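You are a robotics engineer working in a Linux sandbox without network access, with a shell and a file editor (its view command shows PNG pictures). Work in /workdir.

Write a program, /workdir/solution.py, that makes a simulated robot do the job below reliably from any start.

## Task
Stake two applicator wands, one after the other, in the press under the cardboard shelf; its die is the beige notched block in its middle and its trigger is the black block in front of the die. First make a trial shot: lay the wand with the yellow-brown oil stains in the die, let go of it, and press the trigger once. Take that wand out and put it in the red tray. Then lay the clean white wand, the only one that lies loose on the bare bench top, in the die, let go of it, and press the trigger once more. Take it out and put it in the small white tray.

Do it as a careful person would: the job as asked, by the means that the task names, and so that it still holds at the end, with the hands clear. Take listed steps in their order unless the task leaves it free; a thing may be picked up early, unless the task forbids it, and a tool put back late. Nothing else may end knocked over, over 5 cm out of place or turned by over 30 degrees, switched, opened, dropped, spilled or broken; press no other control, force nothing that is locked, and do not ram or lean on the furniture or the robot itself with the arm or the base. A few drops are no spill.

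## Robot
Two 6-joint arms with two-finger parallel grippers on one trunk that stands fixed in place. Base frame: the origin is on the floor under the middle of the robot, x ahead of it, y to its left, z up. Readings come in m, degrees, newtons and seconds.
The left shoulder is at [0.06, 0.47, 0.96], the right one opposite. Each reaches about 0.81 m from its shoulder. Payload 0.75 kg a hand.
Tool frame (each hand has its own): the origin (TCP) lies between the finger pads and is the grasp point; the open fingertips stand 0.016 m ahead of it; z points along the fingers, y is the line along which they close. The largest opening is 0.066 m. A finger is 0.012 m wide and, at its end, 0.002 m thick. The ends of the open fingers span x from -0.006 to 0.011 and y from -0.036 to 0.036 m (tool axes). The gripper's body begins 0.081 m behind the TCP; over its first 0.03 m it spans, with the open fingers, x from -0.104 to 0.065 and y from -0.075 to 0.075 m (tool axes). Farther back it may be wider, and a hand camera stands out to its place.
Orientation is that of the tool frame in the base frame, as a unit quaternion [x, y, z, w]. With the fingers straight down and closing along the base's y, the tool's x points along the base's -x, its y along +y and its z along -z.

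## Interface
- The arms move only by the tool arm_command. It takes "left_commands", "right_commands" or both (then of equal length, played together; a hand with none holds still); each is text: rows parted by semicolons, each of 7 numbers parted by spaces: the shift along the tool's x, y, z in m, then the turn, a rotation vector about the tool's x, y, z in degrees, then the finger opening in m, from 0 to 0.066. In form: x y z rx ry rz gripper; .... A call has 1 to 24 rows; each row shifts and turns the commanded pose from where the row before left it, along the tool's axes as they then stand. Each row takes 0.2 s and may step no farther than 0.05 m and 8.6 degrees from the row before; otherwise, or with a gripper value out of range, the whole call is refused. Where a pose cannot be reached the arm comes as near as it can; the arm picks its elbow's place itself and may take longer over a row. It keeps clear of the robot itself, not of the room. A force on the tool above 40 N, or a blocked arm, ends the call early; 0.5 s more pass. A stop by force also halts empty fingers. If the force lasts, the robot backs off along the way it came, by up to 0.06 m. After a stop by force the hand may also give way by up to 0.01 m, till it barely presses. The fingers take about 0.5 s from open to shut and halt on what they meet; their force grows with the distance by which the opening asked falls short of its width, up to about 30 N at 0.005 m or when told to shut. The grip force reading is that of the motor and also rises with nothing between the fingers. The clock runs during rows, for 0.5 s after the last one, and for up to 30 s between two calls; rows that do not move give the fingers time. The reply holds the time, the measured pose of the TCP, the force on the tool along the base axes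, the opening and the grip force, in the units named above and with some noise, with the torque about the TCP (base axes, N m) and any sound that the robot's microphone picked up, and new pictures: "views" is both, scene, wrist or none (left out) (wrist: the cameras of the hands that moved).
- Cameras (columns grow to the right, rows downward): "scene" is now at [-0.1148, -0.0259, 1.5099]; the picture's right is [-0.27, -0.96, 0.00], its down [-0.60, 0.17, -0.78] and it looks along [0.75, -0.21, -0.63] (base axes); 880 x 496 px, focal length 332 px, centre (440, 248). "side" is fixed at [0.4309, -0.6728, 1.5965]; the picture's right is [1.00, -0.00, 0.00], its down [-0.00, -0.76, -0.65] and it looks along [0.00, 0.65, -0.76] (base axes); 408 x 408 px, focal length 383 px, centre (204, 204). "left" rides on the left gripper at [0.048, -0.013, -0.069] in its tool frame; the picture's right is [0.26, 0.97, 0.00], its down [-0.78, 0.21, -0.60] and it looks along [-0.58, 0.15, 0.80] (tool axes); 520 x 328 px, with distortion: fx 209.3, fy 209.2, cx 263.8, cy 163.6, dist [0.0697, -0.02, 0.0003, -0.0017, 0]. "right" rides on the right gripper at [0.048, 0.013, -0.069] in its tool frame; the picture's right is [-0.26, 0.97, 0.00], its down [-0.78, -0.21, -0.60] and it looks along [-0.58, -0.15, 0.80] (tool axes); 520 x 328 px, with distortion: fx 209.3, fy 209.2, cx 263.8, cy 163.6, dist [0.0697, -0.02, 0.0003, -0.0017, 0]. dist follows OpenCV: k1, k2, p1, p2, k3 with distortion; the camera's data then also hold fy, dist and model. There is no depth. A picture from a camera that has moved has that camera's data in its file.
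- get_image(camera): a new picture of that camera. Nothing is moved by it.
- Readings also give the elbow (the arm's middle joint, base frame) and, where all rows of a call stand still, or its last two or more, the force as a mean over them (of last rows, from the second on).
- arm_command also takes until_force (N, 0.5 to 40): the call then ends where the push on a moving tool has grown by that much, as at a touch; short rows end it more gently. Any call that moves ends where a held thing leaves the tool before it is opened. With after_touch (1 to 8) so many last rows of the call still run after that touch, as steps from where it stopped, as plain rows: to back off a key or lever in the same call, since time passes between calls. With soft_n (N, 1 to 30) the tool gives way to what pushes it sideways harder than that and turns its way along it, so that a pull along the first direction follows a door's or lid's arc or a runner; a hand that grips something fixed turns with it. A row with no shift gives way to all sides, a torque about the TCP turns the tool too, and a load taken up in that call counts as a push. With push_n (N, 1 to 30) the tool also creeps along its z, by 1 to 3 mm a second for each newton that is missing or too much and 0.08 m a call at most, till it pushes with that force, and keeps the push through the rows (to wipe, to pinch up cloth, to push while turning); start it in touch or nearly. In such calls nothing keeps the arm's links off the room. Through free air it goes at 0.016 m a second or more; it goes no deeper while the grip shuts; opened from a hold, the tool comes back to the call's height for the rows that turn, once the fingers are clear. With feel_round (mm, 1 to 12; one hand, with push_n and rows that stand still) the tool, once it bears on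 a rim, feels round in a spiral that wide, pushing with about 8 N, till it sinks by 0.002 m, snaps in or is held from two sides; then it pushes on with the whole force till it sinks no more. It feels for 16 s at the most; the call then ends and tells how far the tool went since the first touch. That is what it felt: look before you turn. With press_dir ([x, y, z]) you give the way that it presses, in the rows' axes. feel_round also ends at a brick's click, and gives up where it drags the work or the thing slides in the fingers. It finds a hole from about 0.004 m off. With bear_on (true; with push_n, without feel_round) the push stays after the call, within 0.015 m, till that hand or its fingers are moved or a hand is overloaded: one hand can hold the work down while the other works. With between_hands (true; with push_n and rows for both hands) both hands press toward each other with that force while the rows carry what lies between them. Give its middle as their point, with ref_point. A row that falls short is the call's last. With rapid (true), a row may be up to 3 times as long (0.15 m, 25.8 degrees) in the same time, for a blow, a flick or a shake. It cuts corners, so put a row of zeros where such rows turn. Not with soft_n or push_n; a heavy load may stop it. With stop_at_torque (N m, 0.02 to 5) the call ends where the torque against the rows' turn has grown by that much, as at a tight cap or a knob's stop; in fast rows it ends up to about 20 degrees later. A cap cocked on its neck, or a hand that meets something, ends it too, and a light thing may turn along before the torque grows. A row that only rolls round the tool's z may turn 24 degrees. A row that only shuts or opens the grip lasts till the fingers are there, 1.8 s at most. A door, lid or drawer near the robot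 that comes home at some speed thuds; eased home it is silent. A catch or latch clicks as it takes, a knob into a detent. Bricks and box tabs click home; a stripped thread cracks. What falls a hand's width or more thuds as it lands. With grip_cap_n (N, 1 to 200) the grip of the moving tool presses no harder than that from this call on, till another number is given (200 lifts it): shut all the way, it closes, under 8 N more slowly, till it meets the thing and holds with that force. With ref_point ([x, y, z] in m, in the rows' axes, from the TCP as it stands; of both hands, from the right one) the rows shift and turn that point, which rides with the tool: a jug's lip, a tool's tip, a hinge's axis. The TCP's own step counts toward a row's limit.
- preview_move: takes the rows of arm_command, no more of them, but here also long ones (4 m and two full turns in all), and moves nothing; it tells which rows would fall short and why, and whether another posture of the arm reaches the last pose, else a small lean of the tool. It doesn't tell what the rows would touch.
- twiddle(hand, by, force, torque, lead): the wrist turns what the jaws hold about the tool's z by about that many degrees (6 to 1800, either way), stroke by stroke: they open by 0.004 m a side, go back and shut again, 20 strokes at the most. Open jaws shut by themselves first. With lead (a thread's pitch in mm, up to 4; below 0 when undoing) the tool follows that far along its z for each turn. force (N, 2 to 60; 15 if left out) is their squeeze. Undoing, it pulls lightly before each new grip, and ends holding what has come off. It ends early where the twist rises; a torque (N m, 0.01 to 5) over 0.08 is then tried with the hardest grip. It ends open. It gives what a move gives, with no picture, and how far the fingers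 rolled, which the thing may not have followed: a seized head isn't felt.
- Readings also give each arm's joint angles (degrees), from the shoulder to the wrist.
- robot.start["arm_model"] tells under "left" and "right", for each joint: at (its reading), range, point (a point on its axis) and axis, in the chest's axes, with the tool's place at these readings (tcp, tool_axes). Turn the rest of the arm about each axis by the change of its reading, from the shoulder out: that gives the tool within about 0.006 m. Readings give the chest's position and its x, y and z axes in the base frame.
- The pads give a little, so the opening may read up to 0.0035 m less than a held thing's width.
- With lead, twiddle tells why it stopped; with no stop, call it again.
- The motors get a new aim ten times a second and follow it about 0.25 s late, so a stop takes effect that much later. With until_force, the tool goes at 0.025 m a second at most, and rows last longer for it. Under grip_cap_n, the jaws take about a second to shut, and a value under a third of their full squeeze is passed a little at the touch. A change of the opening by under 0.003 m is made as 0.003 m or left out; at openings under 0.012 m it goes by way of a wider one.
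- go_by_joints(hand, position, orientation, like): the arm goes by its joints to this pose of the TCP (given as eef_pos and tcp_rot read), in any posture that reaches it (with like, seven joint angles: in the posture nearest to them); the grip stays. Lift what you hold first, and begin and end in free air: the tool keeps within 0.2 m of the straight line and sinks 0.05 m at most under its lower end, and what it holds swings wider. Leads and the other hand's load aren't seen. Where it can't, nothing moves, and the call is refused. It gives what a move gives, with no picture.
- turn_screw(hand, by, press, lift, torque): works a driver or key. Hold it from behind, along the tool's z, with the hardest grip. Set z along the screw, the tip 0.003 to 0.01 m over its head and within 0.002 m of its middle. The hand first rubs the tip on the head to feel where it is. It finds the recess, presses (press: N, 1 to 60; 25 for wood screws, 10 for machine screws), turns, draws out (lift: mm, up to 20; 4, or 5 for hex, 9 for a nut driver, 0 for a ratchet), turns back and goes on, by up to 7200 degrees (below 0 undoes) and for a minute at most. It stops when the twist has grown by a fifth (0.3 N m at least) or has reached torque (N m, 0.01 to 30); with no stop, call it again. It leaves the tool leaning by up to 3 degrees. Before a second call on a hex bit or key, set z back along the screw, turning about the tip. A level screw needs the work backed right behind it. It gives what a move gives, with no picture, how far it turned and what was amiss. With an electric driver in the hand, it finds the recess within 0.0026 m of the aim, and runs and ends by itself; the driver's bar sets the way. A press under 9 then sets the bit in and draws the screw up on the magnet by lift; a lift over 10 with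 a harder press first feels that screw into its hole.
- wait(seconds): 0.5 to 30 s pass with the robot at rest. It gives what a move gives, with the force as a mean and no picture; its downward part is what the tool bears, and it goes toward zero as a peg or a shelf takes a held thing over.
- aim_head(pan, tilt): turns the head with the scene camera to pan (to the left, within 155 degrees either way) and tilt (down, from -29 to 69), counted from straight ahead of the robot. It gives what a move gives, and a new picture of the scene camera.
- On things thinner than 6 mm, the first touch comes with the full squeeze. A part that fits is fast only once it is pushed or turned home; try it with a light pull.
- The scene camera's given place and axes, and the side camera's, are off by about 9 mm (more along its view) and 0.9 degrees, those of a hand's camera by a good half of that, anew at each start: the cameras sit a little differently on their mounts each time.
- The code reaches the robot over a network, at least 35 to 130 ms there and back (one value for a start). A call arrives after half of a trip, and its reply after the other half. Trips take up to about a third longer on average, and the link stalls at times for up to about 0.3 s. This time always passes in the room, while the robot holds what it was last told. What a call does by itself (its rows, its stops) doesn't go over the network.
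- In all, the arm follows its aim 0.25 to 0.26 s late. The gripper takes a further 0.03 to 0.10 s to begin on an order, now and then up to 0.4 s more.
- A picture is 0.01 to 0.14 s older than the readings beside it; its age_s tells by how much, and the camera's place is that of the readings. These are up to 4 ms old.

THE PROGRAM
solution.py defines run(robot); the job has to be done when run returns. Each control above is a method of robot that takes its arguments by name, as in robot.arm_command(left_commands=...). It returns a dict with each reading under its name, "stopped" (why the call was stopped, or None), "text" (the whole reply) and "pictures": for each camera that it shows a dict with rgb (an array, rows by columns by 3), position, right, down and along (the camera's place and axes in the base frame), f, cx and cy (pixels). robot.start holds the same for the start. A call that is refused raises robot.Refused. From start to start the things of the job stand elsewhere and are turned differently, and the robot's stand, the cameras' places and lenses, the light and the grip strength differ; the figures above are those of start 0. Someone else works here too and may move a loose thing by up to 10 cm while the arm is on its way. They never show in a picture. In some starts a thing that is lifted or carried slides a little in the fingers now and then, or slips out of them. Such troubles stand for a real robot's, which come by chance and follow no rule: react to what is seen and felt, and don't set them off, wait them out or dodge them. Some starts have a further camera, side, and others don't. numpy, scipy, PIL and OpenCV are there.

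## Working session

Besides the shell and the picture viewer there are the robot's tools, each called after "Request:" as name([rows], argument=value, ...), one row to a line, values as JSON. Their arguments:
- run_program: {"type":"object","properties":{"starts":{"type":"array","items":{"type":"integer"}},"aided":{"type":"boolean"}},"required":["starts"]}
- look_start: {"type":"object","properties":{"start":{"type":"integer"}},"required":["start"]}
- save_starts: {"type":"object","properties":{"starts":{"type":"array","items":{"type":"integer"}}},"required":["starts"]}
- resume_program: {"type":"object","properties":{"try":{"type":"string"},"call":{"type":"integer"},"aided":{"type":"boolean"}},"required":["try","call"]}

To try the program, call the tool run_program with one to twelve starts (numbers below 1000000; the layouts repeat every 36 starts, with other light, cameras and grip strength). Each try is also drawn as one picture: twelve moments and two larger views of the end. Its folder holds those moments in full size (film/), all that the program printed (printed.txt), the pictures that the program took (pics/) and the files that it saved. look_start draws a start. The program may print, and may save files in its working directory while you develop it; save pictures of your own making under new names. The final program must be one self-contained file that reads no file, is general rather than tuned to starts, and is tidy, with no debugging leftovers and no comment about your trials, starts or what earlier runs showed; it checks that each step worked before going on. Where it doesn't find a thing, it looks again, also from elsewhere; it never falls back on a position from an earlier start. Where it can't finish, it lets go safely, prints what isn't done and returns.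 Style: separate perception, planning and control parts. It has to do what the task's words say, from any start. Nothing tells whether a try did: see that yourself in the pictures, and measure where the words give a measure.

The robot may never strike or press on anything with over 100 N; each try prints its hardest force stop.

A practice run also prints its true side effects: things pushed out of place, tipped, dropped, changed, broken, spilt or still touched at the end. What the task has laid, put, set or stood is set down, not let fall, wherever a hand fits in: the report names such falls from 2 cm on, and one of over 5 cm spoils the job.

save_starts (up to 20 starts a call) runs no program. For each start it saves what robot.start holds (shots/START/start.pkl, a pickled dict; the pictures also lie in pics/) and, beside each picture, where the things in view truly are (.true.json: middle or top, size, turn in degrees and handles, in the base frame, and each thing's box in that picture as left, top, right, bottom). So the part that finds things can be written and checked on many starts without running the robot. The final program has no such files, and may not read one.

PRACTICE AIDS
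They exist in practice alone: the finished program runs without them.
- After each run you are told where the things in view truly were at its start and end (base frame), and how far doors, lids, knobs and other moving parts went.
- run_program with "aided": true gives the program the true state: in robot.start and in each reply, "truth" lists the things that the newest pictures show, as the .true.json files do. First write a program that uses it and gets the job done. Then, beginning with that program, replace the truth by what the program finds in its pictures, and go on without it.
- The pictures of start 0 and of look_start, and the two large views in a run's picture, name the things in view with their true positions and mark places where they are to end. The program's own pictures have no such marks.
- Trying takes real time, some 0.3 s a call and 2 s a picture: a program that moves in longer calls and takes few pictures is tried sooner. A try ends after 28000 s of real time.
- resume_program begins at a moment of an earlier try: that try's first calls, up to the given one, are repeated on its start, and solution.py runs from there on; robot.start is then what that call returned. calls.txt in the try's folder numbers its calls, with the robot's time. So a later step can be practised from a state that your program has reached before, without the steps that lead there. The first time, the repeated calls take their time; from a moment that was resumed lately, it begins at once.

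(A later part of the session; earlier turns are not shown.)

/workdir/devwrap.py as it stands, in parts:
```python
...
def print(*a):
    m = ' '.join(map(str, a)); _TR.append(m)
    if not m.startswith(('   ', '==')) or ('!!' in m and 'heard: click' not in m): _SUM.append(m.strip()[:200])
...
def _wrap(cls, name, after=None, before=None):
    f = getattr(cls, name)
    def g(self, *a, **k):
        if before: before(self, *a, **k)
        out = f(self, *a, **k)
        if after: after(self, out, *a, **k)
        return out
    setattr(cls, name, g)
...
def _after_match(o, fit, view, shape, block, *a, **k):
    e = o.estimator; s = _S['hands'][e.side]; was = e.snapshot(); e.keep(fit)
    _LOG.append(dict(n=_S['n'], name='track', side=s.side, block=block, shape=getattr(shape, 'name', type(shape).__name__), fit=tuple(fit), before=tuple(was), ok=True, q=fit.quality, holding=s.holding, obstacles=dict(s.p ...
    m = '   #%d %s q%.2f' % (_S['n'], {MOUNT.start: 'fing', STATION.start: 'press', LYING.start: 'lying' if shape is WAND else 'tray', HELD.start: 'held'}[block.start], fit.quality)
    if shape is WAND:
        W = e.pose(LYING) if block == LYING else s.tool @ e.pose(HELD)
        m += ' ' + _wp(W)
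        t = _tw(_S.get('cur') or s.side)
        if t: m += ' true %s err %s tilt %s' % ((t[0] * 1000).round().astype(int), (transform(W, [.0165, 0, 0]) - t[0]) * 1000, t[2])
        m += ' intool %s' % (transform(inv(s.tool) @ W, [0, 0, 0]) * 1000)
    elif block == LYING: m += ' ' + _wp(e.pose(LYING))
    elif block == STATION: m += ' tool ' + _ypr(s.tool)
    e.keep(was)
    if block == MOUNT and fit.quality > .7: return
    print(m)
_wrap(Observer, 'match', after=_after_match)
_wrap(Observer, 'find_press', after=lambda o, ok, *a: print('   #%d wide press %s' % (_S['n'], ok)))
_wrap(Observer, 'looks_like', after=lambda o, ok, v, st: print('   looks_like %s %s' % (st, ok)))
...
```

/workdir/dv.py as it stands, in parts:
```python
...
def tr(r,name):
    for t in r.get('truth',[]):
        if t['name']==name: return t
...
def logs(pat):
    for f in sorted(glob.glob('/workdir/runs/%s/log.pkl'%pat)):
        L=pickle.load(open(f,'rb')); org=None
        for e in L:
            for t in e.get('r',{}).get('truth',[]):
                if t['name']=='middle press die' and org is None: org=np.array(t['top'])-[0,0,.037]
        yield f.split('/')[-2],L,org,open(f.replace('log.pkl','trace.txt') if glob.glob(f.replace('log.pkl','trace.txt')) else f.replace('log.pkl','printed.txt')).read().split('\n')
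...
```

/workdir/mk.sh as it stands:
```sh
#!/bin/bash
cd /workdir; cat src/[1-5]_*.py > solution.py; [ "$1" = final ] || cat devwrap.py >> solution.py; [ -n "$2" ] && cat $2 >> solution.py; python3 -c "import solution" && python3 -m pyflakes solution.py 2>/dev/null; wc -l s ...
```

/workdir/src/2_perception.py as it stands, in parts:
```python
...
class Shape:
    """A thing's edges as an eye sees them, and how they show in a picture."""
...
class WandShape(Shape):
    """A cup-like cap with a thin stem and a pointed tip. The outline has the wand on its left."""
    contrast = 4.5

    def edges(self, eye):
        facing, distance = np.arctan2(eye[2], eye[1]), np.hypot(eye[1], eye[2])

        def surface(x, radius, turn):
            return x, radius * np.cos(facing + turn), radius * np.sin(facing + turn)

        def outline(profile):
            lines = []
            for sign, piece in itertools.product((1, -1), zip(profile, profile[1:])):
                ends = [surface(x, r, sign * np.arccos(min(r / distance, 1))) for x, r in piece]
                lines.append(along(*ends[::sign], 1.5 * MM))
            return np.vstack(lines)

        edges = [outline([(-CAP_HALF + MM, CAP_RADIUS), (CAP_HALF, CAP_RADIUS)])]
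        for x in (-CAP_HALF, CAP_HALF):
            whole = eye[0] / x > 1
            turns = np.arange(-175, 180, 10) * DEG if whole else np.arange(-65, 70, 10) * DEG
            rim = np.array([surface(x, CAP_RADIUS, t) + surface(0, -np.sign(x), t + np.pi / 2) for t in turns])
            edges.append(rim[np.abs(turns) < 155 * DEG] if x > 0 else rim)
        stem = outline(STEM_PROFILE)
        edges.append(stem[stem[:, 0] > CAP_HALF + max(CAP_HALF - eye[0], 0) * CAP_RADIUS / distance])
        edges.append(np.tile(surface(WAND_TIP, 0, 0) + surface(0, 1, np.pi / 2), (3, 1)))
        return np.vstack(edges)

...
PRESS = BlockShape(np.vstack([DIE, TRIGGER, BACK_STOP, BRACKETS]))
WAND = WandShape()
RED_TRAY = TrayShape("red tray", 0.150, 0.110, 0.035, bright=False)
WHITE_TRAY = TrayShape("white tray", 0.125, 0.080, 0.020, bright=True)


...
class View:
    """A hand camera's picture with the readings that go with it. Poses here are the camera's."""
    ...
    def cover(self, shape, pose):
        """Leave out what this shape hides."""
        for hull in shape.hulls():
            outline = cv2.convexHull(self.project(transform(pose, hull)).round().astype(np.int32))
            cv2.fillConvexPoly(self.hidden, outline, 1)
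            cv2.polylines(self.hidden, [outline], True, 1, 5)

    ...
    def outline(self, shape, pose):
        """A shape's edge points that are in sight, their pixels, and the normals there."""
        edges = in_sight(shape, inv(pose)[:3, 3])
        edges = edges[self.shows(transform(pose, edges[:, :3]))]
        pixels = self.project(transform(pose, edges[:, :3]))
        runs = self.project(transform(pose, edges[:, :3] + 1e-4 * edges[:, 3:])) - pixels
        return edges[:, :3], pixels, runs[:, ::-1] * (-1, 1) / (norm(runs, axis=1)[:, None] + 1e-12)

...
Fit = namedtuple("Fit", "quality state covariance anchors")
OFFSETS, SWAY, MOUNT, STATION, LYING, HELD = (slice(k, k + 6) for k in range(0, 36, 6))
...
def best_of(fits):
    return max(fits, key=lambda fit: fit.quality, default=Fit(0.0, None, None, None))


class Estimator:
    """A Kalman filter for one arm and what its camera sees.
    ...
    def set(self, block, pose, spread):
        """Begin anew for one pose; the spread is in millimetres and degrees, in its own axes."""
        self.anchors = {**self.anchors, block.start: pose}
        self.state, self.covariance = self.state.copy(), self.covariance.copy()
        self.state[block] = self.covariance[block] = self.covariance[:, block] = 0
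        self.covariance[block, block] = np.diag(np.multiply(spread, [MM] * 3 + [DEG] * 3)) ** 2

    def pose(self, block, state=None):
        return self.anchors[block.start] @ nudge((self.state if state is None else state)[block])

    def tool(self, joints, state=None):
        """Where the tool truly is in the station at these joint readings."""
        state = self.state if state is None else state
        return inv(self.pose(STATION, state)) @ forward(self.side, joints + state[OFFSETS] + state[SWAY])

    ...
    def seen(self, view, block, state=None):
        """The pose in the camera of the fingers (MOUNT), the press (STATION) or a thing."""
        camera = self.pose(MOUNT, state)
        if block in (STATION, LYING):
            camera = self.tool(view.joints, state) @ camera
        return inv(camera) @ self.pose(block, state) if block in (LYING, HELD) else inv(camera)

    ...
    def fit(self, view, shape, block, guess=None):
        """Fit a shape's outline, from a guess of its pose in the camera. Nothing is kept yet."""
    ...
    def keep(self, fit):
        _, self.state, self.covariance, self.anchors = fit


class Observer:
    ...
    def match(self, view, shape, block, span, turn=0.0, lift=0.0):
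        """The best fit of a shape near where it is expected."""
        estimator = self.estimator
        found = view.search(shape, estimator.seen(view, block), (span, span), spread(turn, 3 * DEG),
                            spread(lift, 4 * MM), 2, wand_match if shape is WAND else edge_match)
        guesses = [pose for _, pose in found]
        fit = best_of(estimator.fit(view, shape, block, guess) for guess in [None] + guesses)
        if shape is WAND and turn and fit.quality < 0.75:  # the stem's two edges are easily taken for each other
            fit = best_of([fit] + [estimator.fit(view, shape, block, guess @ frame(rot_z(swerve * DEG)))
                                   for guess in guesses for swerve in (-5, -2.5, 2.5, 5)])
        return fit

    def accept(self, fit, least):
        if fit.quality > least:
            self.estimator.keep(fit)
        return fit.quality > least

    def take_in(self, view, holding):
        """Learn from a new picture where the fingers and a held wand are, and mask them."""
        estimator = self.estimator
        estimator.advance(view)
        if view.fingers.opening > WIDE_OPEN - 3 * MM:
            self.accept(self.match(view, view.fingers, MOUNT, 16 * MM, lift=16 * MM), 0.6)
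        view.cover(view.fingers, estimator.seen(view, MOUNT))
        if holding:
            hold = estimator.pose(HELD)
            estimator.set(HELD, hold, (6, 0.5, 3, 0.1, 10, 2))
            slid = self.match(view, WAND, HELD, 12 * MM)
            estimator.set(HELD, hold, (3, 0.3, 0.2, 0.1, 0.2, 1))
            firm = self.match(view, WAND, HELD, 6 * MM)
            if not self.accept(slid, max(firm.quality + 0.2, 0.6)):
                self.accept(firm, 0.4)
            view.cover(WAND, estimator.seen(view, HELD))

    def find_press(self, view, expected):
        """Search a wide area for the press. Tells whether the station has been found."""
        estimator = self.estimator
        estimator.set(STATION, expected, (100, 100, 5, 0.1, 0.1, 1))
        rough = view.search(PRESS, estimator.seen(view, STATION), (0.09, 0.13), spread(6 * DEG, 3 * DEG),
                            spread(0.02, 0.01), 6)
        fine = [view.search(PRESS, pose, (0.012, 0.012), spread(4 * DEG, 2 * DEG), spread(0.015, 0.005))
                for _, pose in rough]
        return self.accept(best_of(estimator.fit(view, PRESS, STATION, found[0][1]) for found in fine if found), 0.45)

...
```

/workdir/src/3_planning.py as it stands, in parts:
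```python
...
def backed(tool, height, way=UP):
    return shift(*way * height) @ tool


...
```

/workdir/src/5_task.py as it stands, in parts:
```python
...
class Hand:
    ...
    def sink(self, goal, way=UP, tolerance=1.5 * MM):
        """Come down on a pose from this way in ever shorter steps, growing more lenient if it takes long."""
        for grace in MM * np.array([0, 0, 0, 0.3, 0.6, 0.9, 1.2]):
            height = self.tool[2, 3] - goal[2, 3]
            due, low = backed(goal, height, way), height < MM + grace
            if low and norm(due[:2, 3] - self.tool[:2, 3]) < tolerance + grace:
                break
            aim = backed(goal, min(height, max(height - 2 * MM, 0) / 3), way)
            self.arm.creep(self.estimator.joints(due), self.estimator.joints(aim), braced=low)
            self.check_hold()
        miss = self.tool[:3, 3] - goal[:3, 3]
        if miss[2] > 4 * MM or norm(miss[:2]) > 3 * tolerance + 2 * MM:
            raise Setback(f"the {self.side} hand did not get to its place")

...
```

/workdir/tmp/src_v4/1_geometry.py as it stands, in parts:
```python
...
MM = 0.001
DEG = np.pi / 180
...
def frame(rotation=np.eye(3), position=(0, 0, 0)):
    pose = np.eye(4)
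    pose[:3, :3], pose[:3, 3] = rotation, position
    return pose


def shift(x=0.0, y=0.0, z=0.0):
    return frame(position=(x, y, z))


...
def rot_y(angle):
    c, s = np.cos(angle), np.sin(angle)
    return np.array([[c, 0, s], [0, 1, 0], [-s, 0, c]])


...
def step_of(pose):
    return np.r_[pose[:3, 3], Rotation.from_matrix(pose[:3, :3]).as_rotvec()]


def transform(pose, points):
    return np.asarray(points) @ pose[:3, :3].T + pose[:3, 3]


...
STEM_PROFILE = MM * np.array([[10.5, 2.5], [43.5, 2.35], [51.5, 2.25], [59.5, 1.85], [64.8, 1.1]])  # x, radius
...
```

```bash
cd /workdir; cat b2.py; python3 b2.py "[1.0]" 2>&1 | tail -8 | cut -c1-250
```

```text
from dv import *
import multiprocessing as mp
cv2.setNumThreads(1)
S=pickle.load(open('tmp/set2.pkl','rb')); st=pickle.load(open('shots/0/start.pkl','rb'))
def prep(o,gain=1.):
    r=dict(o['r']); p=dict(r['pictures'][o['side']]); p['rgb']=np.clip(np.asarray(p['rgb'])*gain,0,255).astype(np.uint8); r['pictures']={o['side']:p}
    est=Estimator(o['side'],st); est.keep(Fit(*o['snap'])); v=View(r,o['side']); v.cover(v.fingers,est.seen(v,MOUNT)); return est,v
def judge(o,W):
    if W is None: return 0
    return 1 if norm((transform(W,[.0165,0,0])-transform(o['W'],[.0165,0,0]))[:2])<.010 and abs(np.angle(np.exp(1j*(heading(W)-heading(o['W'])))))<6*DEG else -1
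def follow(a):
    i,gain=a; o=S[i]; est,v=prep(o,gain); rg=np.random.default_rng(i)
    near=shift(*rg.uniform(-.012,.012,2))@level(o['W'])@frame(rot_z(rg.uniform(-14,14)*DEG))
    return judge(o,Observer(est).follow_wand(v,25*MM,18*DEG,near,.6))
def find(a):
    i,gain=a; o=S[i]; est,v=prep(o,gain)
    return judge(o,Observer(est).find_wand(v,o['tool'][:2,3]+(.07,0),o['side']=='right'))
def report(tag,f,I,gain):
    t=time.time()
    with mp.Pool(2) as p: R=np.array(p.map(f,[(i,gain) for i in I]))
    print(tag,'gain',gain,'n',len(I),'ok',(R==1).sum(),'miss',(R==0).sum(),'WRONG',(R==-1).sum(),'t%.0f'%(time.time()-t),' '.join('%s#%d%s'%(S[i]['name'][:3]+'_'+S[i]['name'][9:],S[i]['n'],'!'*int(r<0)) for i,r in sorted(zip(I,R),key=lambda x:x[1])[:14] if r<1),flush=True)
IF=[i for i,o in enumerate(S) if o['share']>.85 and o['tool'][2,3]>.05]
IW=[i for i,o in enumerate(S) if o['share']>.85 and o['tool'][2,3]>.11 and not o['tray'] and np.all(np.abs(o['W'][:2,3]-o['tool'][:2,3]-(.07,0))<(.11,.13))]
if __name__=='__main__':
    if len(sys.argv)>2: exec(open(sys.argv[2]).read())
    for g in eval(sys.argv[1]): report('follow',follow,IF,g); report('find',find,IW,g)
follow gain 1.0 n 441 ok 426 miss 14 WRONG 1 t95 026_30042#152! 026_30026#266 026_30038#267 026_30042#144 026_30042#159 026_30042#204 026_30042#206 026_30042#219 026_30042#234 026_30042#249 026_30042#251 026_30042#257 026_30042#264 026_30042#279
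find gain 1.0 n 105 ok 87 miss 18 WRONG 0 t205 021_8008#14 026_30042#144 026_30042#146 026_30042#150 026_30042#159 026_30042#161 026_30042#163 026_30042#204 026_30042#206 026_30042#219 026_30042#221 026_30042#234 026_30042#236 026_30042#249
```

```bash
cd /workdir; cat > t61.py <<'E'
from dv import *
# stem residuals and fit quality for lying wands, by profile growth
import itertools
items=[]
for name,L,org,T in logs("02[568]*"):
    if org is None: continue
    R={e['n']:e['r'] for e in L if 'r' in e}
    for t in [t for t in L if t['name']=='track' and t['block']==LYING and t['shape']=='WandShape' and t['q']>.55][::3]:
        w=tr(R[t['n']],'oil-stained wand' if t['side']=='right' else 'applicator wand')
        if w is None: continue
        est=Estimator(t['side'],L[0]['r']); est.keep(Fit(*t['fit'])); W=est.pose(LYING)
        if norm(transform(W,[.0165,0,0])-(np.array(w['centre'])-org))>.012: continue
        v=View(R[t['n']],t['side']); v.cover(v.fingers,est.seen(v,MOUNT)); g=est.seen(v,LYING); row=[t['side']=='left',W[2,3]>.03]
        for grow in (0,.07,.13,.2):
            est.keep(Fit(*t['before'])); STEM_PROFILE[:,1]+=grow*MM; row.append(est.fit(v,WAND,LYING,g).quality); STEM_PROFILE[:,1]-=grow*MM
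        items.append(row)
A=np.array(items)
for l,d in itertools.product((0,1),(0,1)):
    m=(A[:,0]==l)&(A[:,1]==d); print('left' if l else 'right','die' if d else 'bench',m.sum(),A[m,2:].mean(0))
E
python3 t61.py
```

```text
right bench 89 [0.82  0.847 0.857 0.862]
right die 32 [0.723 0.711 0.7   0.683]
left bench 82 [0.844 0.834 0.822 0.804]
left die 31 [0.801 0.792 0.784 0.767]
```

```bash
cd /workdir; python3 - <<'E'
p='src/2_perception.py'; s=open(p).read()
s=s.replace('''    contrast = 4.5

    def edges(self, eye):
        facing''','''    contrast = 4.5

    def __init__(self, swell=0.0, tolerance=Shape.tolerance):
        self.stem, self.tolerance = STEM_PROFILE + (0, swell), tolerance

    def edges(self, eye):
        facing''')
s=s.replace("stem = outline(STEM_PROFILE)","stem = outline(self.stem)")
s=s.replace('''WAND = WandShape()
''','''WAND = WandShape()
HELD_WAND = WandShape(0.13 * MM, 1.3)  # close up and over a darker ground, the stem looks thicker
SLIDES = [frame(rot_y(sag * DEG)) for sag in (-24, -12, 12, 24)] + [shift(-7 * MM), shift(7 * MM)]
''')
s=s.replace("wand_match if shape is WAND else edge_match","wand_match if isinstance(shape, WandShape) else edge_match")
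old=s[s.index('            hold = estimator.pose(HELD)\n'):s.index('    def find_press')]
new='''            self.follow_held(view)
            view.cover(WAND, estimator.seen(view, HELD))

    def follow_held(self, view):
        """Fit the held wand. It counts as having slid in the fingers only if that fits much better."""
        estimator, hold, slid = self.estimator, self.estimator.pose(HELD), []
        for slide in SLIDES:
            estimator.set(HELD, hold @ slide, (3, 0.2, 0.5, 0.1, 3, 0.5))
            slid.append(estimator.fit(view, HELD_WAND, HELD))
        estimator.set(HELD, hold, (3, 0.3, 0.2, 0.1, 0.2, 1))
        firm = self.match(view, HELD_WAND, HELD, 6 * MM)
        if not self.accept(best_of(slid), max(firm.quality + 0.22, 0.7)):
            self.accept(firm, 0.4)

'''
s=s.replace(old,new); open(p,'w').write(s)
p='src/5_task.py'; s=open(p).read()
s=s.replace('''        for grace in MM * np.array([0, 0, 0, 0.3''','''        if norm(step_of(inv(self.tool) @ goal)[3:]) > 5 * DEG:
            self.slide(backed(goal, max(self.tool[2, 3] - goal[2, 3], 15 * MM), way))
        for grace in MM * np.array([0, 0, 0, 0.3''')
open(p,'w').write(s)
p='devwrap.py'; s=open(p).read()
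s=s.replace("    if shape is WAND:\n","    if isinstance(shape, WandShape):\n")
s=s.replace("_wrap(Observer, 'find_press'","""_wrap(Observer, 'follow_held', before=lambda o, v: _S.__setitem__('h0', o.estimator.pose(HELD)), after=lambda o, _, v: (lambda d: (abs(d[4]) > .06 or abs(d[0]) > .004) and print('SLID#%d x%.0f d%.0f' % (_S['n'], d[0] * 1000, d[4] / DEG)))(step_of(inv(_S['h0']) @ o.estimator.pose(HELD))))
_wrap(Observer, 'find_press'""",1)
open(p,'w').write(s)
E
./mk.sh; grep -h "sink(" runs/02[568]*/trace.txt | sed -E 's/.*rot ([0-9.]+).*/\1/' | sort -n | awk '{a[NR]=$1} END{print NR,a[int(NR/2)],a[int(NR*.95)],a[NR]}'; grep -h "slide(" runs/02[568]*/trace.txt | sed -E 's/.*rot ([0-9.]+).*/\1/' | sort -n | awk '{a[NR]=$1} END{print NR,a[int(NR/2)],a[int(NR*.95)],a[NR]}'; python3 -c "
for s in range(42000,42072):
    print(s,s%36,end=' | ')"; cat t42.py
```

```text
1641 solution.py
402 0.4 1.0 2.3
475 0.5 1.0 1.3
42000 24 | 42001 25 | 42002 26 | 42003 27 | 42004 28 | 42005 29 | 42006 30 | 42007 31 | 42008 32 | 42009 33 | 42010 34 | 42011 35 | 42012 0 | 42013 1 | 42014 2 | 42015 3 | 42016 4 | 42017 5 | 42018 6 | 42019 7 | 42020 8 | 42021 9 | 42022 10 | 42023 11 | 42024 12 | 42025 13 | 42026 14 | 42027 15 | 42028 16 | 42029 17 | 42030 18 | 42031 19 | 42032 20 | 42033 21 | 42034 22 | 42035 23 | 42036 24 | 42037 25 | 42038 26 | 42039 27 | 42040 28 | 42041 29 | 42042 30 | 42043 31 | 42044 32 | 42045 33 | 42046 34 | 42047 35 | 42048 0 | 42049 1 | 42050 2 | 42051 3 | 42052 4 | 42053 5 | 42054 6 | 42055 7 | 42056 8 | 42057 9 | 42058 10 | 42059 11 | 42060 12 | 42061 13 | 42062 14 | 42063 15 | 42064 16 | 42065 17 | 42066 18 | 42067 19 | 42068 20 | 42069 21 | 42070 22 | 42071 23 | from dv import *
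import re
# max trigger travel per section, and number of clicks
for name,L,org,T in logs(sys.argv[1]):
    marks=[(int(m.group(3)),m.group(1),m.group(2)) for l in T for m in [re.match(r'== (\w+) (\w+) #(\d+)',l)] if m]
    out={}; clicks=[]
    for e in L:
        if 'r' not in e or e['n']==0: continue
        sec=[m for m in marks if m[0]<e['n']]
        t=tr(e['r'],'middle press trigger')
        if 'click' in e['r']['text']: clicks.append(e['n'])
        if t and sec and sec[-1][2] not in('press_trigger',):
            k=(sec[-1][1][0]+':'+sec[-1][2]+'#%d'%sec[-1][0])
            if t['now']>0.00005: out[k]=max(out.get(k,0),t['now']*1000)
    print(name,len(clicks),{k:round(v,1) for k,v in out.items()})
```

Request:
run_program(starts=[42023,42025,42007,42014,42034,42016,42009,42010], aided=true)

```text
start 42023: the program ran to its end; ended at 498 s after 276 calls; force stops 0; side effects: none; picture: runs/031_start42023/film.png
truly, at the start (base frame, m): oil-stained wand middle [0.515, -0.397, 0.759], turned 0.0 degrees; middle press die top [0.535, -0.093, 0.787], turned -90.0 degrees; middle press trigger middle [0.524, -0.105, 0.785], slid to -0.0 (shut 0.0, open 0.003); reject tray middle [0.612, -0.439, 0.767], turned 84.0 degrees; applicator wand middle [0.545, 0.216, 0.759], turned -71.0 degrees; weighing tray middle [0.65, 0.285, 0.76], turned 0.0 degrees; staking pin middle [0.561, -0.172, 0.796], slid to -0.0 (shut 0.0, open 0.006); flocked tip middle [0.511, 0.205, 0.759], turned -71.0 degrees; masking tape roll middle [0.654, 0.158, 0.803], turned -20.0 degrees; square bottle cap middle [0.535, 0.327, 0.763], turned -42.0 degrees; wide tape roll middle [0.653, 0.156, 0.772], turned -70.0 degrees; wand stem middle [0.746, 0.069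, 0.905], turned 128.0 degrees; wand stem middle [0.758, 0.019, 0.905], turned 118.0 degrees; wand stem middle [0.744, 0.045, 0.905], turned -72.0 degrees; wand stem middle [0.746, -0.048, 0.905], turned 146.0 degrees
truly, at the end (base frame, m): oil-stained wand middle [0.602, -0.437, 0.763], turned -96.0 degrees; middle press die top [0.535, -0.093, 0.787], turned -90.0 degrees; middle press trigger middle [0.524, -0.105, 0.785], slid to -0.0 (shut 0.0, open 0.003); reject tray middle [0.612, -0.439, 0.767], turned 84.0 degrees; applicator wand middle [0.634, 0.292, 0.762], turned -108.0 degrees; weighing tray middle [0.65, 0.285, 0.76], turned 0.0 degrees; square bottle cap middle [0.535, 0.327, 0.763], turned -42.0 degrees; masking tape roll middle [0.654, 0.158, 0.803], turned -20.0 degrees; wide tape roll middle [0.653, 0.156, 0.772], turned -70.0 degrees; staking pin middle [0.561, -0.039, 0.796], slid to -0.0 (shut 0.0, open 0.006); flocked tip middle [0.669, 0.292, 0.758], turned -108.0 degrees; fan head middle [0.592, 0.522, 0.878], turned to -0.0 degrees (shut 0.0, open 45.0); wand stem middle [0.746, 0.069, 0.905], turned 128.0 degrees; fan rotor middle [0.592, 0.528, 0.88], turned to 0.0 degrees (shut 0.0, open 360.0); tissue pack middle [0.667, 0.402, 0.767], turned -8.0 degrees; wand stem middle [0.744, 0.045, 0.905], turned -72.0 degrees
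truly, parts that move: middle press trigger slides from 0 (shut) to 3 (open) mm: -0 at the start, -0 to 2.7 on the way, -0 at the end; staking pin slides from 0 (shut) to 6 (open) mm: -0 at the start, -0 to 5 on the way, -0 at the end; fan head turns from 0 (shut) to 45 (open) degrees: -0 at the start, -0 to -0 on the way, -0 at the end; fan rotor turns from 0 (shut) to 360 (open) degrees: 0 at the start, 0 to 0 on the way, 0 at the end; middle press air lever turns from 90 (shut) to 0 (open) degrees: 0 at the start, 0 to 0 on the way, 0 at the end; fan switch slides from 0 (shut) to 12 (open) mm: 0 at the start, 0 to 0 on the way, 0 at the end
die#80 [ 2  2 46] t90 | die#82 [ 2  2 46] t90 | CLICK#94 | die#106 [ 2  0 46] t90 | tray#137 [  67 -344   13] t90 | die#220 [ 1  1 46] t90 | die#223 [ 1  1 46] t90 | CLICK#234 | die#245 [ 2 -1 46] t90 | tray#275 [ 99 385  12] t96 | both wands are staked and in their trays | calls 276 cpu 59

start 42025: the program ran to its end; ended at 540 s after 290 calls; force stops 0; side effects: none; picture: runs/031_start42025/film.png
truly, at the start (base frame, m): oil-stained wand middle [0.515, -0.397, 0.759], turned 0.0 degrees; middle press die top [0.535, -0.093, 0.787], turned -90.0 degrees; middle press trigger middle [0.524, -0.105, 0.785], slid to -0.0 (shut 0.0, open 0.003); reject tray middle [0.627, -0.394, 0.767], turned -1.0 degrees; applicator wand middle [0.545, 0.216, 0.759], turned -71.0 degrees; weighing tray middle [0.65, 0.285, 0.76], turned 0.0 degrees; flocked tip middle [0.511, 0.205, 0.759], turned -71.0 degrees; staking pin middle [0.561, -0.172, 0.796], slid to -0.0 (shut 0.0, open 0.006); square bottle cap middle [0.535, 0.327, 0.763], turned -42.0 degrees; masking tape roll middle [0.654, 0.158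, 0.803], turned -20.0 degrees; wide tape roll middle [0.653, 0.156, 0.772], turned -70.0 degrees; wand stem middle [0.746, 0.069, 0.905], turned 128.0 degrees; wand stem middle [0.758, 0.019, 0.905], turned 118.0 degrees; wand stem middle [0.744, 0.045, 0.905], turned -72.0 degrees; wand stem middle [0.746, -0.048, 0.905], turned 146.0 degrees
truly, at the end (base frame, m): oil-stained wand middle [0.593, -0.4, 0.762], turned 109.0 degrees; middle press die top [0.535, -0.093, 0.787], turned -90.0 degrees; middle press trigger middle [0.524, -0.105, 0.785], slid to -0.0 (shut 0.0, open 0.003); reject tray middle [0.627, -0.394, 0.767], turned -1.0 degrees; applicator wand middle [0.636, 0.293, 0.762], turned 95.0 degrees; weighing tray middle [0.65, 0.285, 0.76], turned 0.0 degrees; square bottle cap middle [0.535, 0.327, 0.763], turned -42.0 degrees; masking tape roll middle [0.654, 0.158, 0.803], turned -20.0 degrees; wide tape roll middle [0.653, 0.156, 0.772], turned -70.0 degrees; staking pin middle [0.561, -0.039, 0.796], slid to -0.0 (shut 0.0, open 0.006); flocked tip middle [0.671, 0.293, 0.758], turned 95.0 degrees; wand stem middle [0.746, 0.069, 0.905], turned 128.0 degrees; fan head middle [0.592, 0.522, 0.878], turned to -0.0 degrees (shut 0.0, open 45.0); fan rotor middle [0.592, 0.528, 0.88], turned to 0.0 degrees (shut 0.0, open 360.0); tissue pack middle [0.667, 0.402, 0.767], turned -8.0 degrees; wand stem middle [0.744, 0.045, 0.905], turned -72.0 degrees
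truly, parts that move: middle press trigger slides from 0 (shut) to 3 (open) mm: -0 at the start, -0 to 3 on the way, -0 at the end; staking pin slides from 0 (shut) to 6 (open) mm: -0 at the start, -0 to 4.9 on the way, -0 at the end; fan head turns from 0 (shut) to 45 (open) degrees: -0 at the start, -0 to -0 on the way, -0 at the end; fan rotor turns from 0 (shut) to 360 (open) degrees: 0 at the start, 0 to 0 on the way, 0 at the end; middle press air lever turns from 90 (shut) to 0 (open) degrees: 0 at the start, 0 to 0 on the way, 0 at the end; fan switch slides from 0 (shut) to 12 (open) mm: 0 at the start, 0 to 0 on the way, 0 at the end
die#87 [ 2  1 46] t90 | die#89 [ 2  1 46] t90 | CLICK#100 | die#111 [ 2  0 46] t90 | tray#147 [  58 -307   12] t96 | die#231 [ 1  0 46] t90 | die#234 [ 1  0 46] t90 | CLICK#244 | die#256 [ 1  0 46] t90 | tray#289 [101 386  12] t96 | both wands are staked and in their trays | calls 290 cpu 58

start 42007: the program ran to its end; ended at 613 s after 351 calls; force stops 0; side effects: none; picture: runs/031_start42007/film.png
truly, at the start (base frame, m): oil-stained wand middle [0.515, -0.397, 0.759], turned 0.0 degrees; middle press die top [0.535, -0.093, 0.787], turned -90.0 degrees; middle press trigger middle [0.524, -0.105, 0.785], slid to -0.0 (shut 0.0, open 0.003); reject tray middle [0.644, -0.401, 0.767], turned 146.0 degrees; applicator wand middle [0.545, 0.216, 0.759], turned -71.0 degrees; weighing tray middle [0.65, 0.285, 0.76], turned 0.0 degrees; staking pin middle [0.561, -0.172, 0.796], slid to -0.0 (shut 0.0, open 0.006); staking pin middle [0.561, -0.039, 0.796], slid to -0.0 (shut 0.0, open 0.006); flocked tip middle [0.511, 0.205, 0.759], turned -71.0 degrees
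truly, at the end (base frame, m): oil-stained wand middle [0.657, -0.42, 0.763], turned 177.0 degrees; middle press die top [0.535, -0.093, 0.787], turned -90.0 degrees; middle press trigger middle [0.524, -0.105, 0.785], slid to -0.0 (shut 0.0, open 0.003); reject tray middle [0.644, -0.401, 0.767], turned 146.0 degrees; applicator wand middle [0.641, 0.286, 0.763], turned 81.0 degrees; weighing tray middle [0.65, 0.285, 0.76], turned 0.0 degrees; square bottle cap middle [0.535, 0.327, 0.763], turned -42.0 degrees; masking tape roll middle [0.654, 0.158, 0.803], turned -20.0 degrees; wide tape roll middle [0.653, 0.156, 0.772], turned -70.0 degrees; staking pin middle [0.561, -0.039, 0.796], slid to -0.0 (shut 0.0, open 0.006); flocked tip middle [0.676, 0.28, 0.763], turned 81.0 degrees; wand stem middle [0.746, 0.069, 0.905], turned 128.0 degrees; fan head middle [0.592, 0.522, 0.878], turned to -0.0 degrees (shut 0.0, open 45.0); fan rotor middle [0.592, 0.528, 0.88], turned to 0.0 degrees (shut 0.0, open 360.0); tissue pack middle [0.667, 0.402, 0.767], turned -8.0 degrees; wand stem middle [0.744, 0.045, 0.905], turned -72.0 degrees
truly, parts that move: middle press trigger slides from 0 (shut) to 3 (open) mm: -0 at the start, -0 to 2.8 on the way, -0 at the end; staking pin slides from 0 (shut) to 6 (open) mm: -0 at the start, -0 to 4.9 on the way, -0 at the end; fan head turns from 0 (shut) to 45 (open) degrees: -0 at the start, -0 to -0 on the way, -0 at the end; fan rotor turns from 0 (shut) to 360 (open) degrees: 0 at the start, 0 to 0 on the way, 0 at the end; middle press air lever turns from 90 (shut) to 0 (open) degrees: 0 at the start, 0 to 0 on the way, 0 at the end; fan switch slides from 0 (shut) to 12 (open) mm: 0 at the start, 0 to 0 on the way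, 0 at the end; stapler arm turns from 0 (shut) to 9 (open) degrees: -0 at the start, -0 to -0 on the way, -0 at the end
die#78 [ 2  1 46] t90 | die#80 [ 2  1 46] t90 | CLICK#91 | die#101 [ 2  0 46] t90 | tray#135 [ 122 -327   13] t90 | die#219 [ 1  2 51] t80 | die#256 [ 2 -1 46] t90 | die#259 [ 2 -1 46] t90 | CLICK#270 | die#282 [ 2  0 46] t90 | clean wand: the fingers missed the cap | die#303 [ 2 -1 46] t90 | tray#350 [106 379  13] t90 | both wands are staked and in their trays | calls 351 cpu 81

start 42014: the program ran to its end; ended at 505 s after 277 calls; force stops 0; side effects: none; picture: runs/031_start42014/film.png
truly, at the start (base frame, m): oil-stained wand middle [0.515, -0.347, 0.759], turned 0.0 degrees; middle press die top [0.535, -0.043, 0.787], turned -90.0 degrees; middle press trigger middle [0.524, -0.055, 0.785], slid to -0.0 (shut 0.0, open 0.003); reject tray middle [0.647, -0.484, 0.767], turned 63.0 degrees; applicator wand middle [0.545, 0.266, 0.759], turned -71.0 degrees; weighing tray middle [0.65, 0.335, 0.76], turned 0.0 degrees; staking pin middle [0.561, -0.122, 0.796], slid to -0.0 (shut 0.0, open 0.006); flocked tip middle [0.511, 0.255, 0.759], turned -71.0 degrees; masking tape roll middle [0.654, 0.208, 0.803], turned -20.0 degrees; square bottle cap middle [0.535, 0.377, 0.763], turned -42.0 degrees; wand stem middle [0.746, 0.002, 0.905], turned 146.0 degrees; wide tape roll middle [0.653, 0.206, 0.772], turned -70.0 degrees; wand stem middle [0.746, 0.119, 0.905], turned 128.0 degrees; wand stem middle [0.758, 0.069, 0.905], turned 118.0 degrees; wand stem middle [0.771, 0.001, 0.905], turned 178.0 degrees; wand stem middle [0.744, 0.095, 0.905], turned -72.0 degrees
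truly, at the end (base frame, m): oil-stained wand middle [0.638, -0.483, 0.763], turned 83.0 degrees; middle press die top [0.535, -0.043, 0.787], turned -90.0 degrees; middle press trigger middle [0.524, -0.055, 0.785], slid to -0.0 (shut 0.0, open 0.003); reject tray middle [0.647, -0.484, 0.767], turned 63.0 degrees; applicator wand middle [0.633, 0.34, 0.762], turned 96.0 degrees; weighing tray middle [0.65, 0.335, 0.76], turned 0.0 degrees; square bottle cap middle [0.535, 0.377, 0.763], turned -42.0 degrees; masking tape roll middle [0.654, 0.208, 0.803], turned -20.0 degrees; staking pin middle [0.561, -0.122, 0.796], slid to -0.0 (shut 0.0, open 0.006); wide tape roll middle [0.653, 0.206, 0.772], turned -70.0 degrees; staking pin middle [0.561, 0.011, 0.796], slid to -0.0 (shut 0.0, open 0.006); flocked tip middle [0.667, 0.342, 0.758], turned 97.0 degrees; fan head middle [0.592, 0.572, 0.878], turned to -0.0 degrees (shut 0.0, open 45.0); wand stem middle [0.746, 0.119, 0.905], turned 128.0 degrees; fan rotor middle [0.592, 0.578, 0.88], turned to 0.0 degrees (shut 0.0, open 360.0); tissue pack middle [0.667, 0.452, 0.767], turned -8.0 degrees
truly, parts that move: middle press trigger slides from 0 (shut) to 3 (open) mm: -0 at the start, -0 to 3 on the way, -0 at the end; staking pin slides from 0 (shut) to 6 (open) mm: -0 at the start, -0 to 4.9 on the way, -0 at the end; fan head turns from 0 (shut) to 45 (open) degrees: -0 at the start, -0 to -0 on the way, -0 at the end; fan rotor turns from 0 (shut) to 360 (open) degrees: 0 at the start, 0 to 0 on the way, 0 at the end; middle press air lever turns from 90 (shut) to 0 (open) degrees: 0 at the start, 0 to 0 on the way, 0 at the end; fan switch slides from 0 (shut) to 12 (open) mm: 0 at the start, 0 to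 0 on the way, 0 at the end
die#85 [ 2  1 46] t90 | die#87 [ 2  1 46] t90 | CLICK#99 | die#109 [ 2  1 46] t90 | tray#138 [ 103 -440   13] t90 | die#221 [ 1 -1 46] t90 | die#224 [ 1 -1 46] t90 | CLICK#237 | die#248 [ 1  0 46] t90 | tray#276 [ 98 383  12] t96 | both wands are staked and in their trays | calls 277 cpu 59

start 42034: the program ran to its end; ended at 530 s after 296 calls; force stops 0; side effects: none; picture: runs/031_start42034/film.png
truly, at the start (base frame, m): oil-stained wand middle [0.515, -0.347, 0.759], turned 0.0 degrees; middle press die top [0.535, -0.043, 0.787], turned -90.0 degrees; middle press trigger middle [0.524, -0.055, 0.785], slid to -0.0 (shut 0.0, open 0.003); reject tray middle [0.609, -0.352, 0.767], turned -77.0 degrees; applicator wand middle [0.544, 0.266, 0.759], turned -71.0 degrees; weighing tray middle [0.65, 0.335, 0.76], turned 0.0 degrees; staking pin middle [0.561, -0.122, 0.796], slid to -0.0 (shut 0.0, open 0.006); staking pin middle [0.561, 0.011, 0.796], slid to -0.0 (shut 0.0, open 0.006); flocked tip middle [0.511, 0.255, 0.759], turned -71.0 degrees; wand stem middle [0.746, 0.002, 0.905], turned 146.0 degrees
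truly, at the end (base frame, m): oil-stained wand middle [0.678, -0.412, 0.763], turned 82.0 degrees; middle press die top [0.535, -0.043, 0.787], turned -90.0 degrees; middle press trigger middle [0.524, -0.055, 0.785], slid to -0.0 (shut 0.0, open 0.003); reject tray middle [0.679, -0.388, 0.767], turned -79.0 degrees; applicator wand middle [0.634, 0.339, 0.763], turned 90.0 degrees; weighing tray middle [0.65, 0.335, 0.76], turned 0.0 degrees; square bottle cap middle [0.535, 0.377, 0.763], turned -42.0 degrees; masking tape roll middle [0.654, 0.208, 0.803], turned -20.0 degrees; wide tape roll middle [0.653, 0.206, 0.772], turned -70.0 degrees; staking pin middle [0.561, 0.011, 0.796], slid to -0.0 (shut 0.0, open 0.006); flocked tip middle [0.669, 0.339, 0.763], turned 91.0 degrees; wand stem middle [0.746, 0.119, 0.905], turned 128.0 degrees; fan head middle [0.592, 0.572, 0.878], turned to -0.0 degrees (shut 0.0, open 45.0); fan rotor middle [0.592, 0.578, 0.88], turned to 0.0 degrees (shut 0.0, open 360.0); wand stem middle [0.744, 0.095, 0.905], turned -72.0 degrees; tissue pack middle [0.667, 0.452, 0.767], turned -8.0 degrees
truly, parts that move: middle press trigger slides from 0 (shut) to 3 (open) mm: -0 at the start, -0 to 2 on the way, -0 at the end; staking pin slides from 0 (shut) to 6 (open) mm: -0 at the start, -0 to 4.9 on the way, -0 at the end; fan head turns from 0 (shut) to 45 (open) degrees: -0 at the start, -0 to -0 on the way, -0 at the end; fan rotor turns from 0 (shut) to 360 (open) degrees: 0 at the start, 0 to 0 on the way, 0 at the end; middle press air lever turns from 90 (shut) to 0 (open) degrees: 0 at the start, 0 to 0 on the way, 0 at the end; fan switch slides from 0 (shut) to 12 (open) mm: 0 at the start, 0 to 0 on the way, 0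 at the end
die#87 [ 1 -1 46] t90 | die#89 [ 1 -1 46] t90 | CLICK#100 | die#110 [ 1  0 46] t90 | tray#140 [ 143 -369   13] t90 | die#228 [ 1  1 46] t90 | die#231 [ 1  1 46] t90 | CLICK#242 | die#253 [ 2  0 46] t90 | tray#295 [ 99 382  13] t90 | both wands are staked and in their trays | calls 296 cpu 66

start 42016: the program ran to its end; ended at 547 s after 288 calls; force stops 0; side effects: none; picture: runs/031_start42016/film.png
truly, at the start (base frame, m): oil-stained wand middle [0.465, -0.247, 0.759], turned 0.0 degrees; middle press die top [0.485, 0.057, 0.787], turned -90.0 degrees; middle press trigger middle [0.474, 0.045, 0.785], slid to -0.0 (shut 0.0, open 0.003); reject tray middle [0.584, -0.36, 0.767], turned -56.0 degrees; applicator wand middle [0.495, 0.366, 0.759], turned -71.0 degrees; weighing tray middle [0.622, 0.421, 0.76], turned 179.0 degrees; staking pin middle [0.511, 0.111, 0.796], slid to -0.0 (shut 0.0, open 0.006); flocked tip middle [0.461, 0.355, 0.759], turned -71.0 degrees; staking pin middle [0.511, -0.022, 0.796], slid to -0.0 (shut 0.0, open 0.006); wand stem middle [0.696, 0.219, 0.905], turned 128.0 degrees; masking tape roll middle [0.604, 0.308, 0.803], turned -20.0 degrees; wand stem middle [0.708, 0.169, 0.905], turned 118.0 degrees; wand stem middle [0.696, 0.102, 0.905], turned 146.0 degrees; wand stem middle [0.694, 0.195, 0.905], turned -72.0 degrees; wide tape roll middle [0.603, 0.306, 0.772], turned -70.0 degrees; wand stem middle [0.721, 0.101, 0.905], turned 178.0 degrees
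truly, at the end (base frame, m): oil-stained wand middle [0.52, -0.369, 0.763], turned 40.0 degrees; middle press die top [0.485, 0.057, 0.787], turned -90.0 degrees; middle press trigger middle [0.474, 0.045, 0.785], slid to -0.0 (shut 0.0, open 0.003); reject tray middle [0.513, -0.37, 0.767], turned -55.0 degrees; applicator wand middle [0.608, 0.423, 0.763], turned 71.0 degrees; weighing tray middle [0.622, 0.421, 0.76], turned 179.0 degrees; square bottle cap middle [0.485, 0.477, 0.763], turned -42.0 degrees; masking tape roll middle [0.604, 0.308, 0.803], turned -20.0 degrees; staking pin middle [0.511, -0.022, 0.796], slid to -0.0 (shut 0.0, open 0.006); wide tape roll middle [0.603, 0.306, 0.772], turned -70.0 degrees; staking pin middle [0.511, 0.111, 0.796], slid to -0.0 (shut 0.0, open 0.006); wand stem middle [0.696, 0.219, 0.905], turned 128.0 degrees; flocked tip middle [0.641, 0.412, 0.763], turned 70.0 degrees; fan head middle [0.542, 0.672, 0.878], turned to -0.0 degrees (shut 0.0, open 45.0); fan rotor middle [0.542, 0.678, 0.88], turned to 0.0 degrees (shut 0.0, open 360.0); wand stem middle [0.694, 0.195, 0.905], turned -72.0 degrees
truly, parts that move: middle press trigger slides from 0 (shut) to 3 (open) mm: -0 at the start, -0 to 2.6 on the way, -0 at the end; staking pin slides from 0 (shut) to 6 (open) mm: -0 at the start, -0 to 4.9 on the way, -0 at the end; fan head turns from 0 (shut) to 45 (open) degrees: -0 at the start, -0 to -0 on the way, -0 at the end; fan rotor turns from 0 (shut) to 360 (open) degrees: 0 at the start, 0 to 0 on the way, 0 at the end; middle press air lever turns from 90 (shut) to 0 (open) degrees: 0 at the start, 0 to 0 on the way, 0 at the end; fan switch slides from 0 (shut) to 12 (open) mm: 0 at the start, 0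 to 0 on the way, 0 at the end; stapler arm turns from 0 (shut) to 9 (open) degrees: -0 at the start, -0 to -0 on the way, -0 at the end
die#76 [ 2  2 46] t90 | die#78 [ 2  2 46] t90 | CLICK#87 | die#98 [ 2  1 46] t90 | tray#136 [  35 -426   13] t90 | die#223 [ 1  0 46] t90 | die#226 [ 1  0 46] t90 | CLICK#240 | die#251 [ 1  0 46] t90 | tray#287 [123 366  13] t90 | both wands are staked and in their trays | calls 288 cpu 65

start 42009: the program ran to its end; ended at 556 s after 308 calls; force stops 0; side effects: none; picture: runs/031_start42009/film.png
truly, at the start (base frame, m): oil-stained wand middle [0.465, -0.247, 0.759], turned 0.0 degrees; middle press die top [0.485, 0.057, 0.787], turned -90.0 degrees; middle press trigger middle [0.474, 0.045, 0.785], slid to -0.0 (shut 0.0, open 0.003); reject tray middle [0.625, -0.29, 0.767], turned -167.0 degrees; applicator wand middle [0.494, 0.366, 0.759], turned -71.0 degrees; weighing tray middle [0.6, 0.435, 0.76], turned 0.0 degrees; flocked tip middle [0.461, 0.355, 0.759], turned -71.0 degrees; staking pin middle [0.511, -0.022, 0.796], slid to -0.0 (shut 0.0, open 0.006); masking tape roll middle [0.604, 0.308, 0.803], turned -20.0 degrees; wand stem middle [0.696, 0.219, 0.905], turned 128.0 degrees; wand stem middle [0.708, 0.17, 0.905], turned 118.0 degrees; wide tape roll middle [0.603, 0.306, 0.772], turned -70.0 degrees; wand stem middle [0.694, 0.195, 0.905], turned -72.0 degrees; wand stem middle [0.696, 0.102, 0.905], turned 146.0 degrees; square bottle cap middle [0.485, 0.477, 0.763], turned -42.0 degrees; plastic bag middle [0.731, 0.111, 0.912]
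truly, at the end (base frame, m): oil-stained wand middle [0.63, -0.304, 0.763], turned -86.0 degrees; middle press die top [0.485, 0.057, 0.787], turned -90.0 degrees; middle press trigger middle [0.474, 0.045, 0.785], slid to -0.0 (shut 0.0, open 0.003); reject tray middle [0.625, -0.29, 0.767], turned -167.0 degrees; applicator wand middle [0.588, 0.43, 0.763], turned -102.0 degrees; weighing tray middle [0.6, 0.435, 0.76], turned 0.0 degrees; square bottle cap middle [0.485, 0.477, 0.763], turned -42.0 degrees; masking tape roll middle [0.604, 0.308, 0.803], turned -20.0 degrees; staking pin middle [0.511, -0.022, 0.796], slid to -0.0 (shut 0.0, open 0.006); wide tape roll middle [0.603, 0.306, 0.772], turned -70.0 degrees; staking pin middle [0.511, 0.111, 0.796], slid to -0.0 (shut 0.0, open 0.006); flocked tip middle [0.622, 0.423, 0.763], turned -102.0 degrees; wand stem middle [0.696, 0.219, 0.905], turned 128.0 degrees; fan head middle [0.542, 0.672, 0.878], turned to -0.0 degrees (shut 0.0, open 45.0); fan rotor middle [0.542, 0.678, 0.88], turned to 0.0 degrees (shut 0.0, open 360.0); tissue pack middle [0.617, 0.552, 0.767], turned -8.0 degrees
truly, parts that move: middle press trigger slides from 0 (shut) to 3 (open) mm: -0 at the start, -0 to 3 on the way, -0 at the end; staking pin slides from 0 (shut) to 6 (open) mm: -0 at the start, -0 to 4.9 on the way, -0 at the end; fan head turns from 0 (shut) to 45 (open) degrees: -0 at the start, -0 to -0 on the way, -0 at the end; fan rotor turns from 0 (shut) to 360 (open) degrees: 0 at the start, 0 to 0 on the way, 0 at the end; middle press air lever turns from 90 (shut) to 0 (open) degrees: 0 at the start, 0 to 0 on the way, 0 at the end; fan switch slides from 0 (shut) to 12 (open) mm: 0 at the start, 0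 to 0 on the way, 0 at the end
die#85 [ 2  1 46] t90 | die#87 [ 2  1 46] t90 | CLICK#99 | die#109 [ 2  0 46] t90 | tray#142 [ 145 -361   13] t90 | die#235 [ 2  1 46] t90 | die#238 [ 2  1 46] t90 | CLICK#250 | die#261 [ 2  0 46] t90 | tray#307 [103 373  13] t90 | both wands are staked and in their trays | calls 308 cpu 67

start 42010: the program ran to its end; ended at 584 s after 288 calls; force stops 0; side effects: none; picture: runs/031_start42010/film.png
truly, at the start (base frame, m): oil-stained wand middle [0.465, -0.347, 0.759], turned 0.0 degrees; middle press die top [0.485, -0.043, 0.787], turned -90.0 degrees; middle press trigger middle [0.474, -0.055, 0.785], slid to -0.0 (shut 0.0, open 0.003); reject tray middle [0.607, -0.369, 0.767], turned 119.0 degrees; applicator wand middle [0.495, 0.266, 0.759], turned -71.0 degrees; weighing tray middle [0.618, 0.334, 0.76], turned 3.0 degrees; staking pin middle [0.511, 0.011, 0.796], slid to -0.0 (shut 0.0, open 0.006); staking pin middle [0.511, -0.122, 0.796], slid to -0.0 (shut 0.0, open 0.006); flocked tip middle [0.461, 0.255, 0.759], turned -71.0 degrees; masking tape roll middle [0.604, 0.208, 0.803], turned -20.0 degrees; wand stem middle [0.696, 0.119, 0.905], turned 128.0 degrees; wand stem middle [0.708, 0.069, 0.905], turned 118.0 degrees; wand stem middle [0.696, 0.002, 0.905], turned 146.0 degrees
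truly, at the end (base frame, m): oil-stained wand middle [0.621, -0.359, 0.762], turned -141.0 degrees; middle press die top [0.485, -0.043, 0.787], turned -90.0 degrees; middle press trigger middle [0.474, -0.055, 0.785], slid to -0.0 (shut 0.0, open 0.003); reject tray middle [0.607, -0.369, 0.767], turned 119.0 degrees; applicator wand middle [0.615, 0.338, 0.763], turned 95.0 degrees; weighing tray middle [0.618, 0.334, 0.76], turned 3.0 degrees; square bottle cap middle [0.485, 0.377, 0.763], turned -42.0 degrees; masking tape roll middle [0.604, 0.208, 0.803], turned -20.0 degrees; wide tape roll middle [0.603, 0.206, 0.772], turned -70.0 degrees; staking pin middle [0.511, 0.011, 0.796], slid to -0.0 (shut 0.0, open 0.006); wand stem middle [0.696, 0.119, 0.905], turned 128.0 degrees; fan head middle [0.542, 0.572, 0.878], turned to -0.0 degrees (shut 0.0, open 45.0); fan rotor middle [0.542, 0.578, 0.88], turned to 0.0 degrees (shut 0.0, open 360.0); flocked tip middle [0.65, 0.341, 0.763], turned 94.0 degrees; tissue pack middle [0.617, 0.452, 0.767], turned -8.0 degrees; wand stem middle [0.694, 0.095, 0.905], turned -72.0 degrees
truly, parts that move: middle press trigger slides from 0 (shut) to 3 (open) mm: -0 at the start, -0 to 2.8 on the way, -0 at the end; staking pin slides from 0 (shut) to 6 (open) mm: -0 at the start, -0 to 4.9 on the way, -0 at the end; fan head turns from 0 (shut) to 45 (open) degrees: -0 at the start, -0 to -0 on the way, -0 at the end; fan rotor turns from 0 (shut) to 360 (open) degrees: 0 at the start, 0 to 0 on the way, 0 at the end; middle press air lever turns from 90 (shut) to 0 (open) degrees: 0 at the start, 0 to 0 on the way, 0 at the end; fan switch slides from 0 (shut) to 12 (open) mm: 0 at the start, 0 to 0 on the way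, 0 at the end; stapler arm turns from 0 (shut) to 9 (open) degrees: -0 at the start, -0 to -0 on the way, -0 at the end
die#86 [ 2  2 46] t90 | die#88 [ 2  2 46] t90 | CLICK#99 | die#111 [ 2  0 46] t90 | tray#147 [ 136 -316   12] t96 | die#225 [ 2  1 46] t90 | die#228 [ 2  1 46] t90 | CLICK#238 | die#250 [ 2  0 46] t90 | tray#287 [130 381  13] t90 | both wands are staked and in their trays | calls 288 cpu 75
```

```bash
cd /workdir; python3 t42.py "031*"
```

```text
031_start42007 2 {'l:take_from_die#219': 0.7, 'l:take_from_die#282': 0.7, 'l:take_from_die#303': 0.1}
031_start42009 2 {}
031_start42010 2 {'r:take_from_die#111': 0.1}
031_start42014 2 {'r:take_from_die#109': 0.1}
031_start42016 2 {'r:take_from_die#98': 0.5, 'l:take_from_die#251': 0.1}
031_start42023 2 {}
031_start42025 2 {'r:take_from_die#111': 0.1}
031_start42034 2 {'r:take_from_die#110': 0.2}
```

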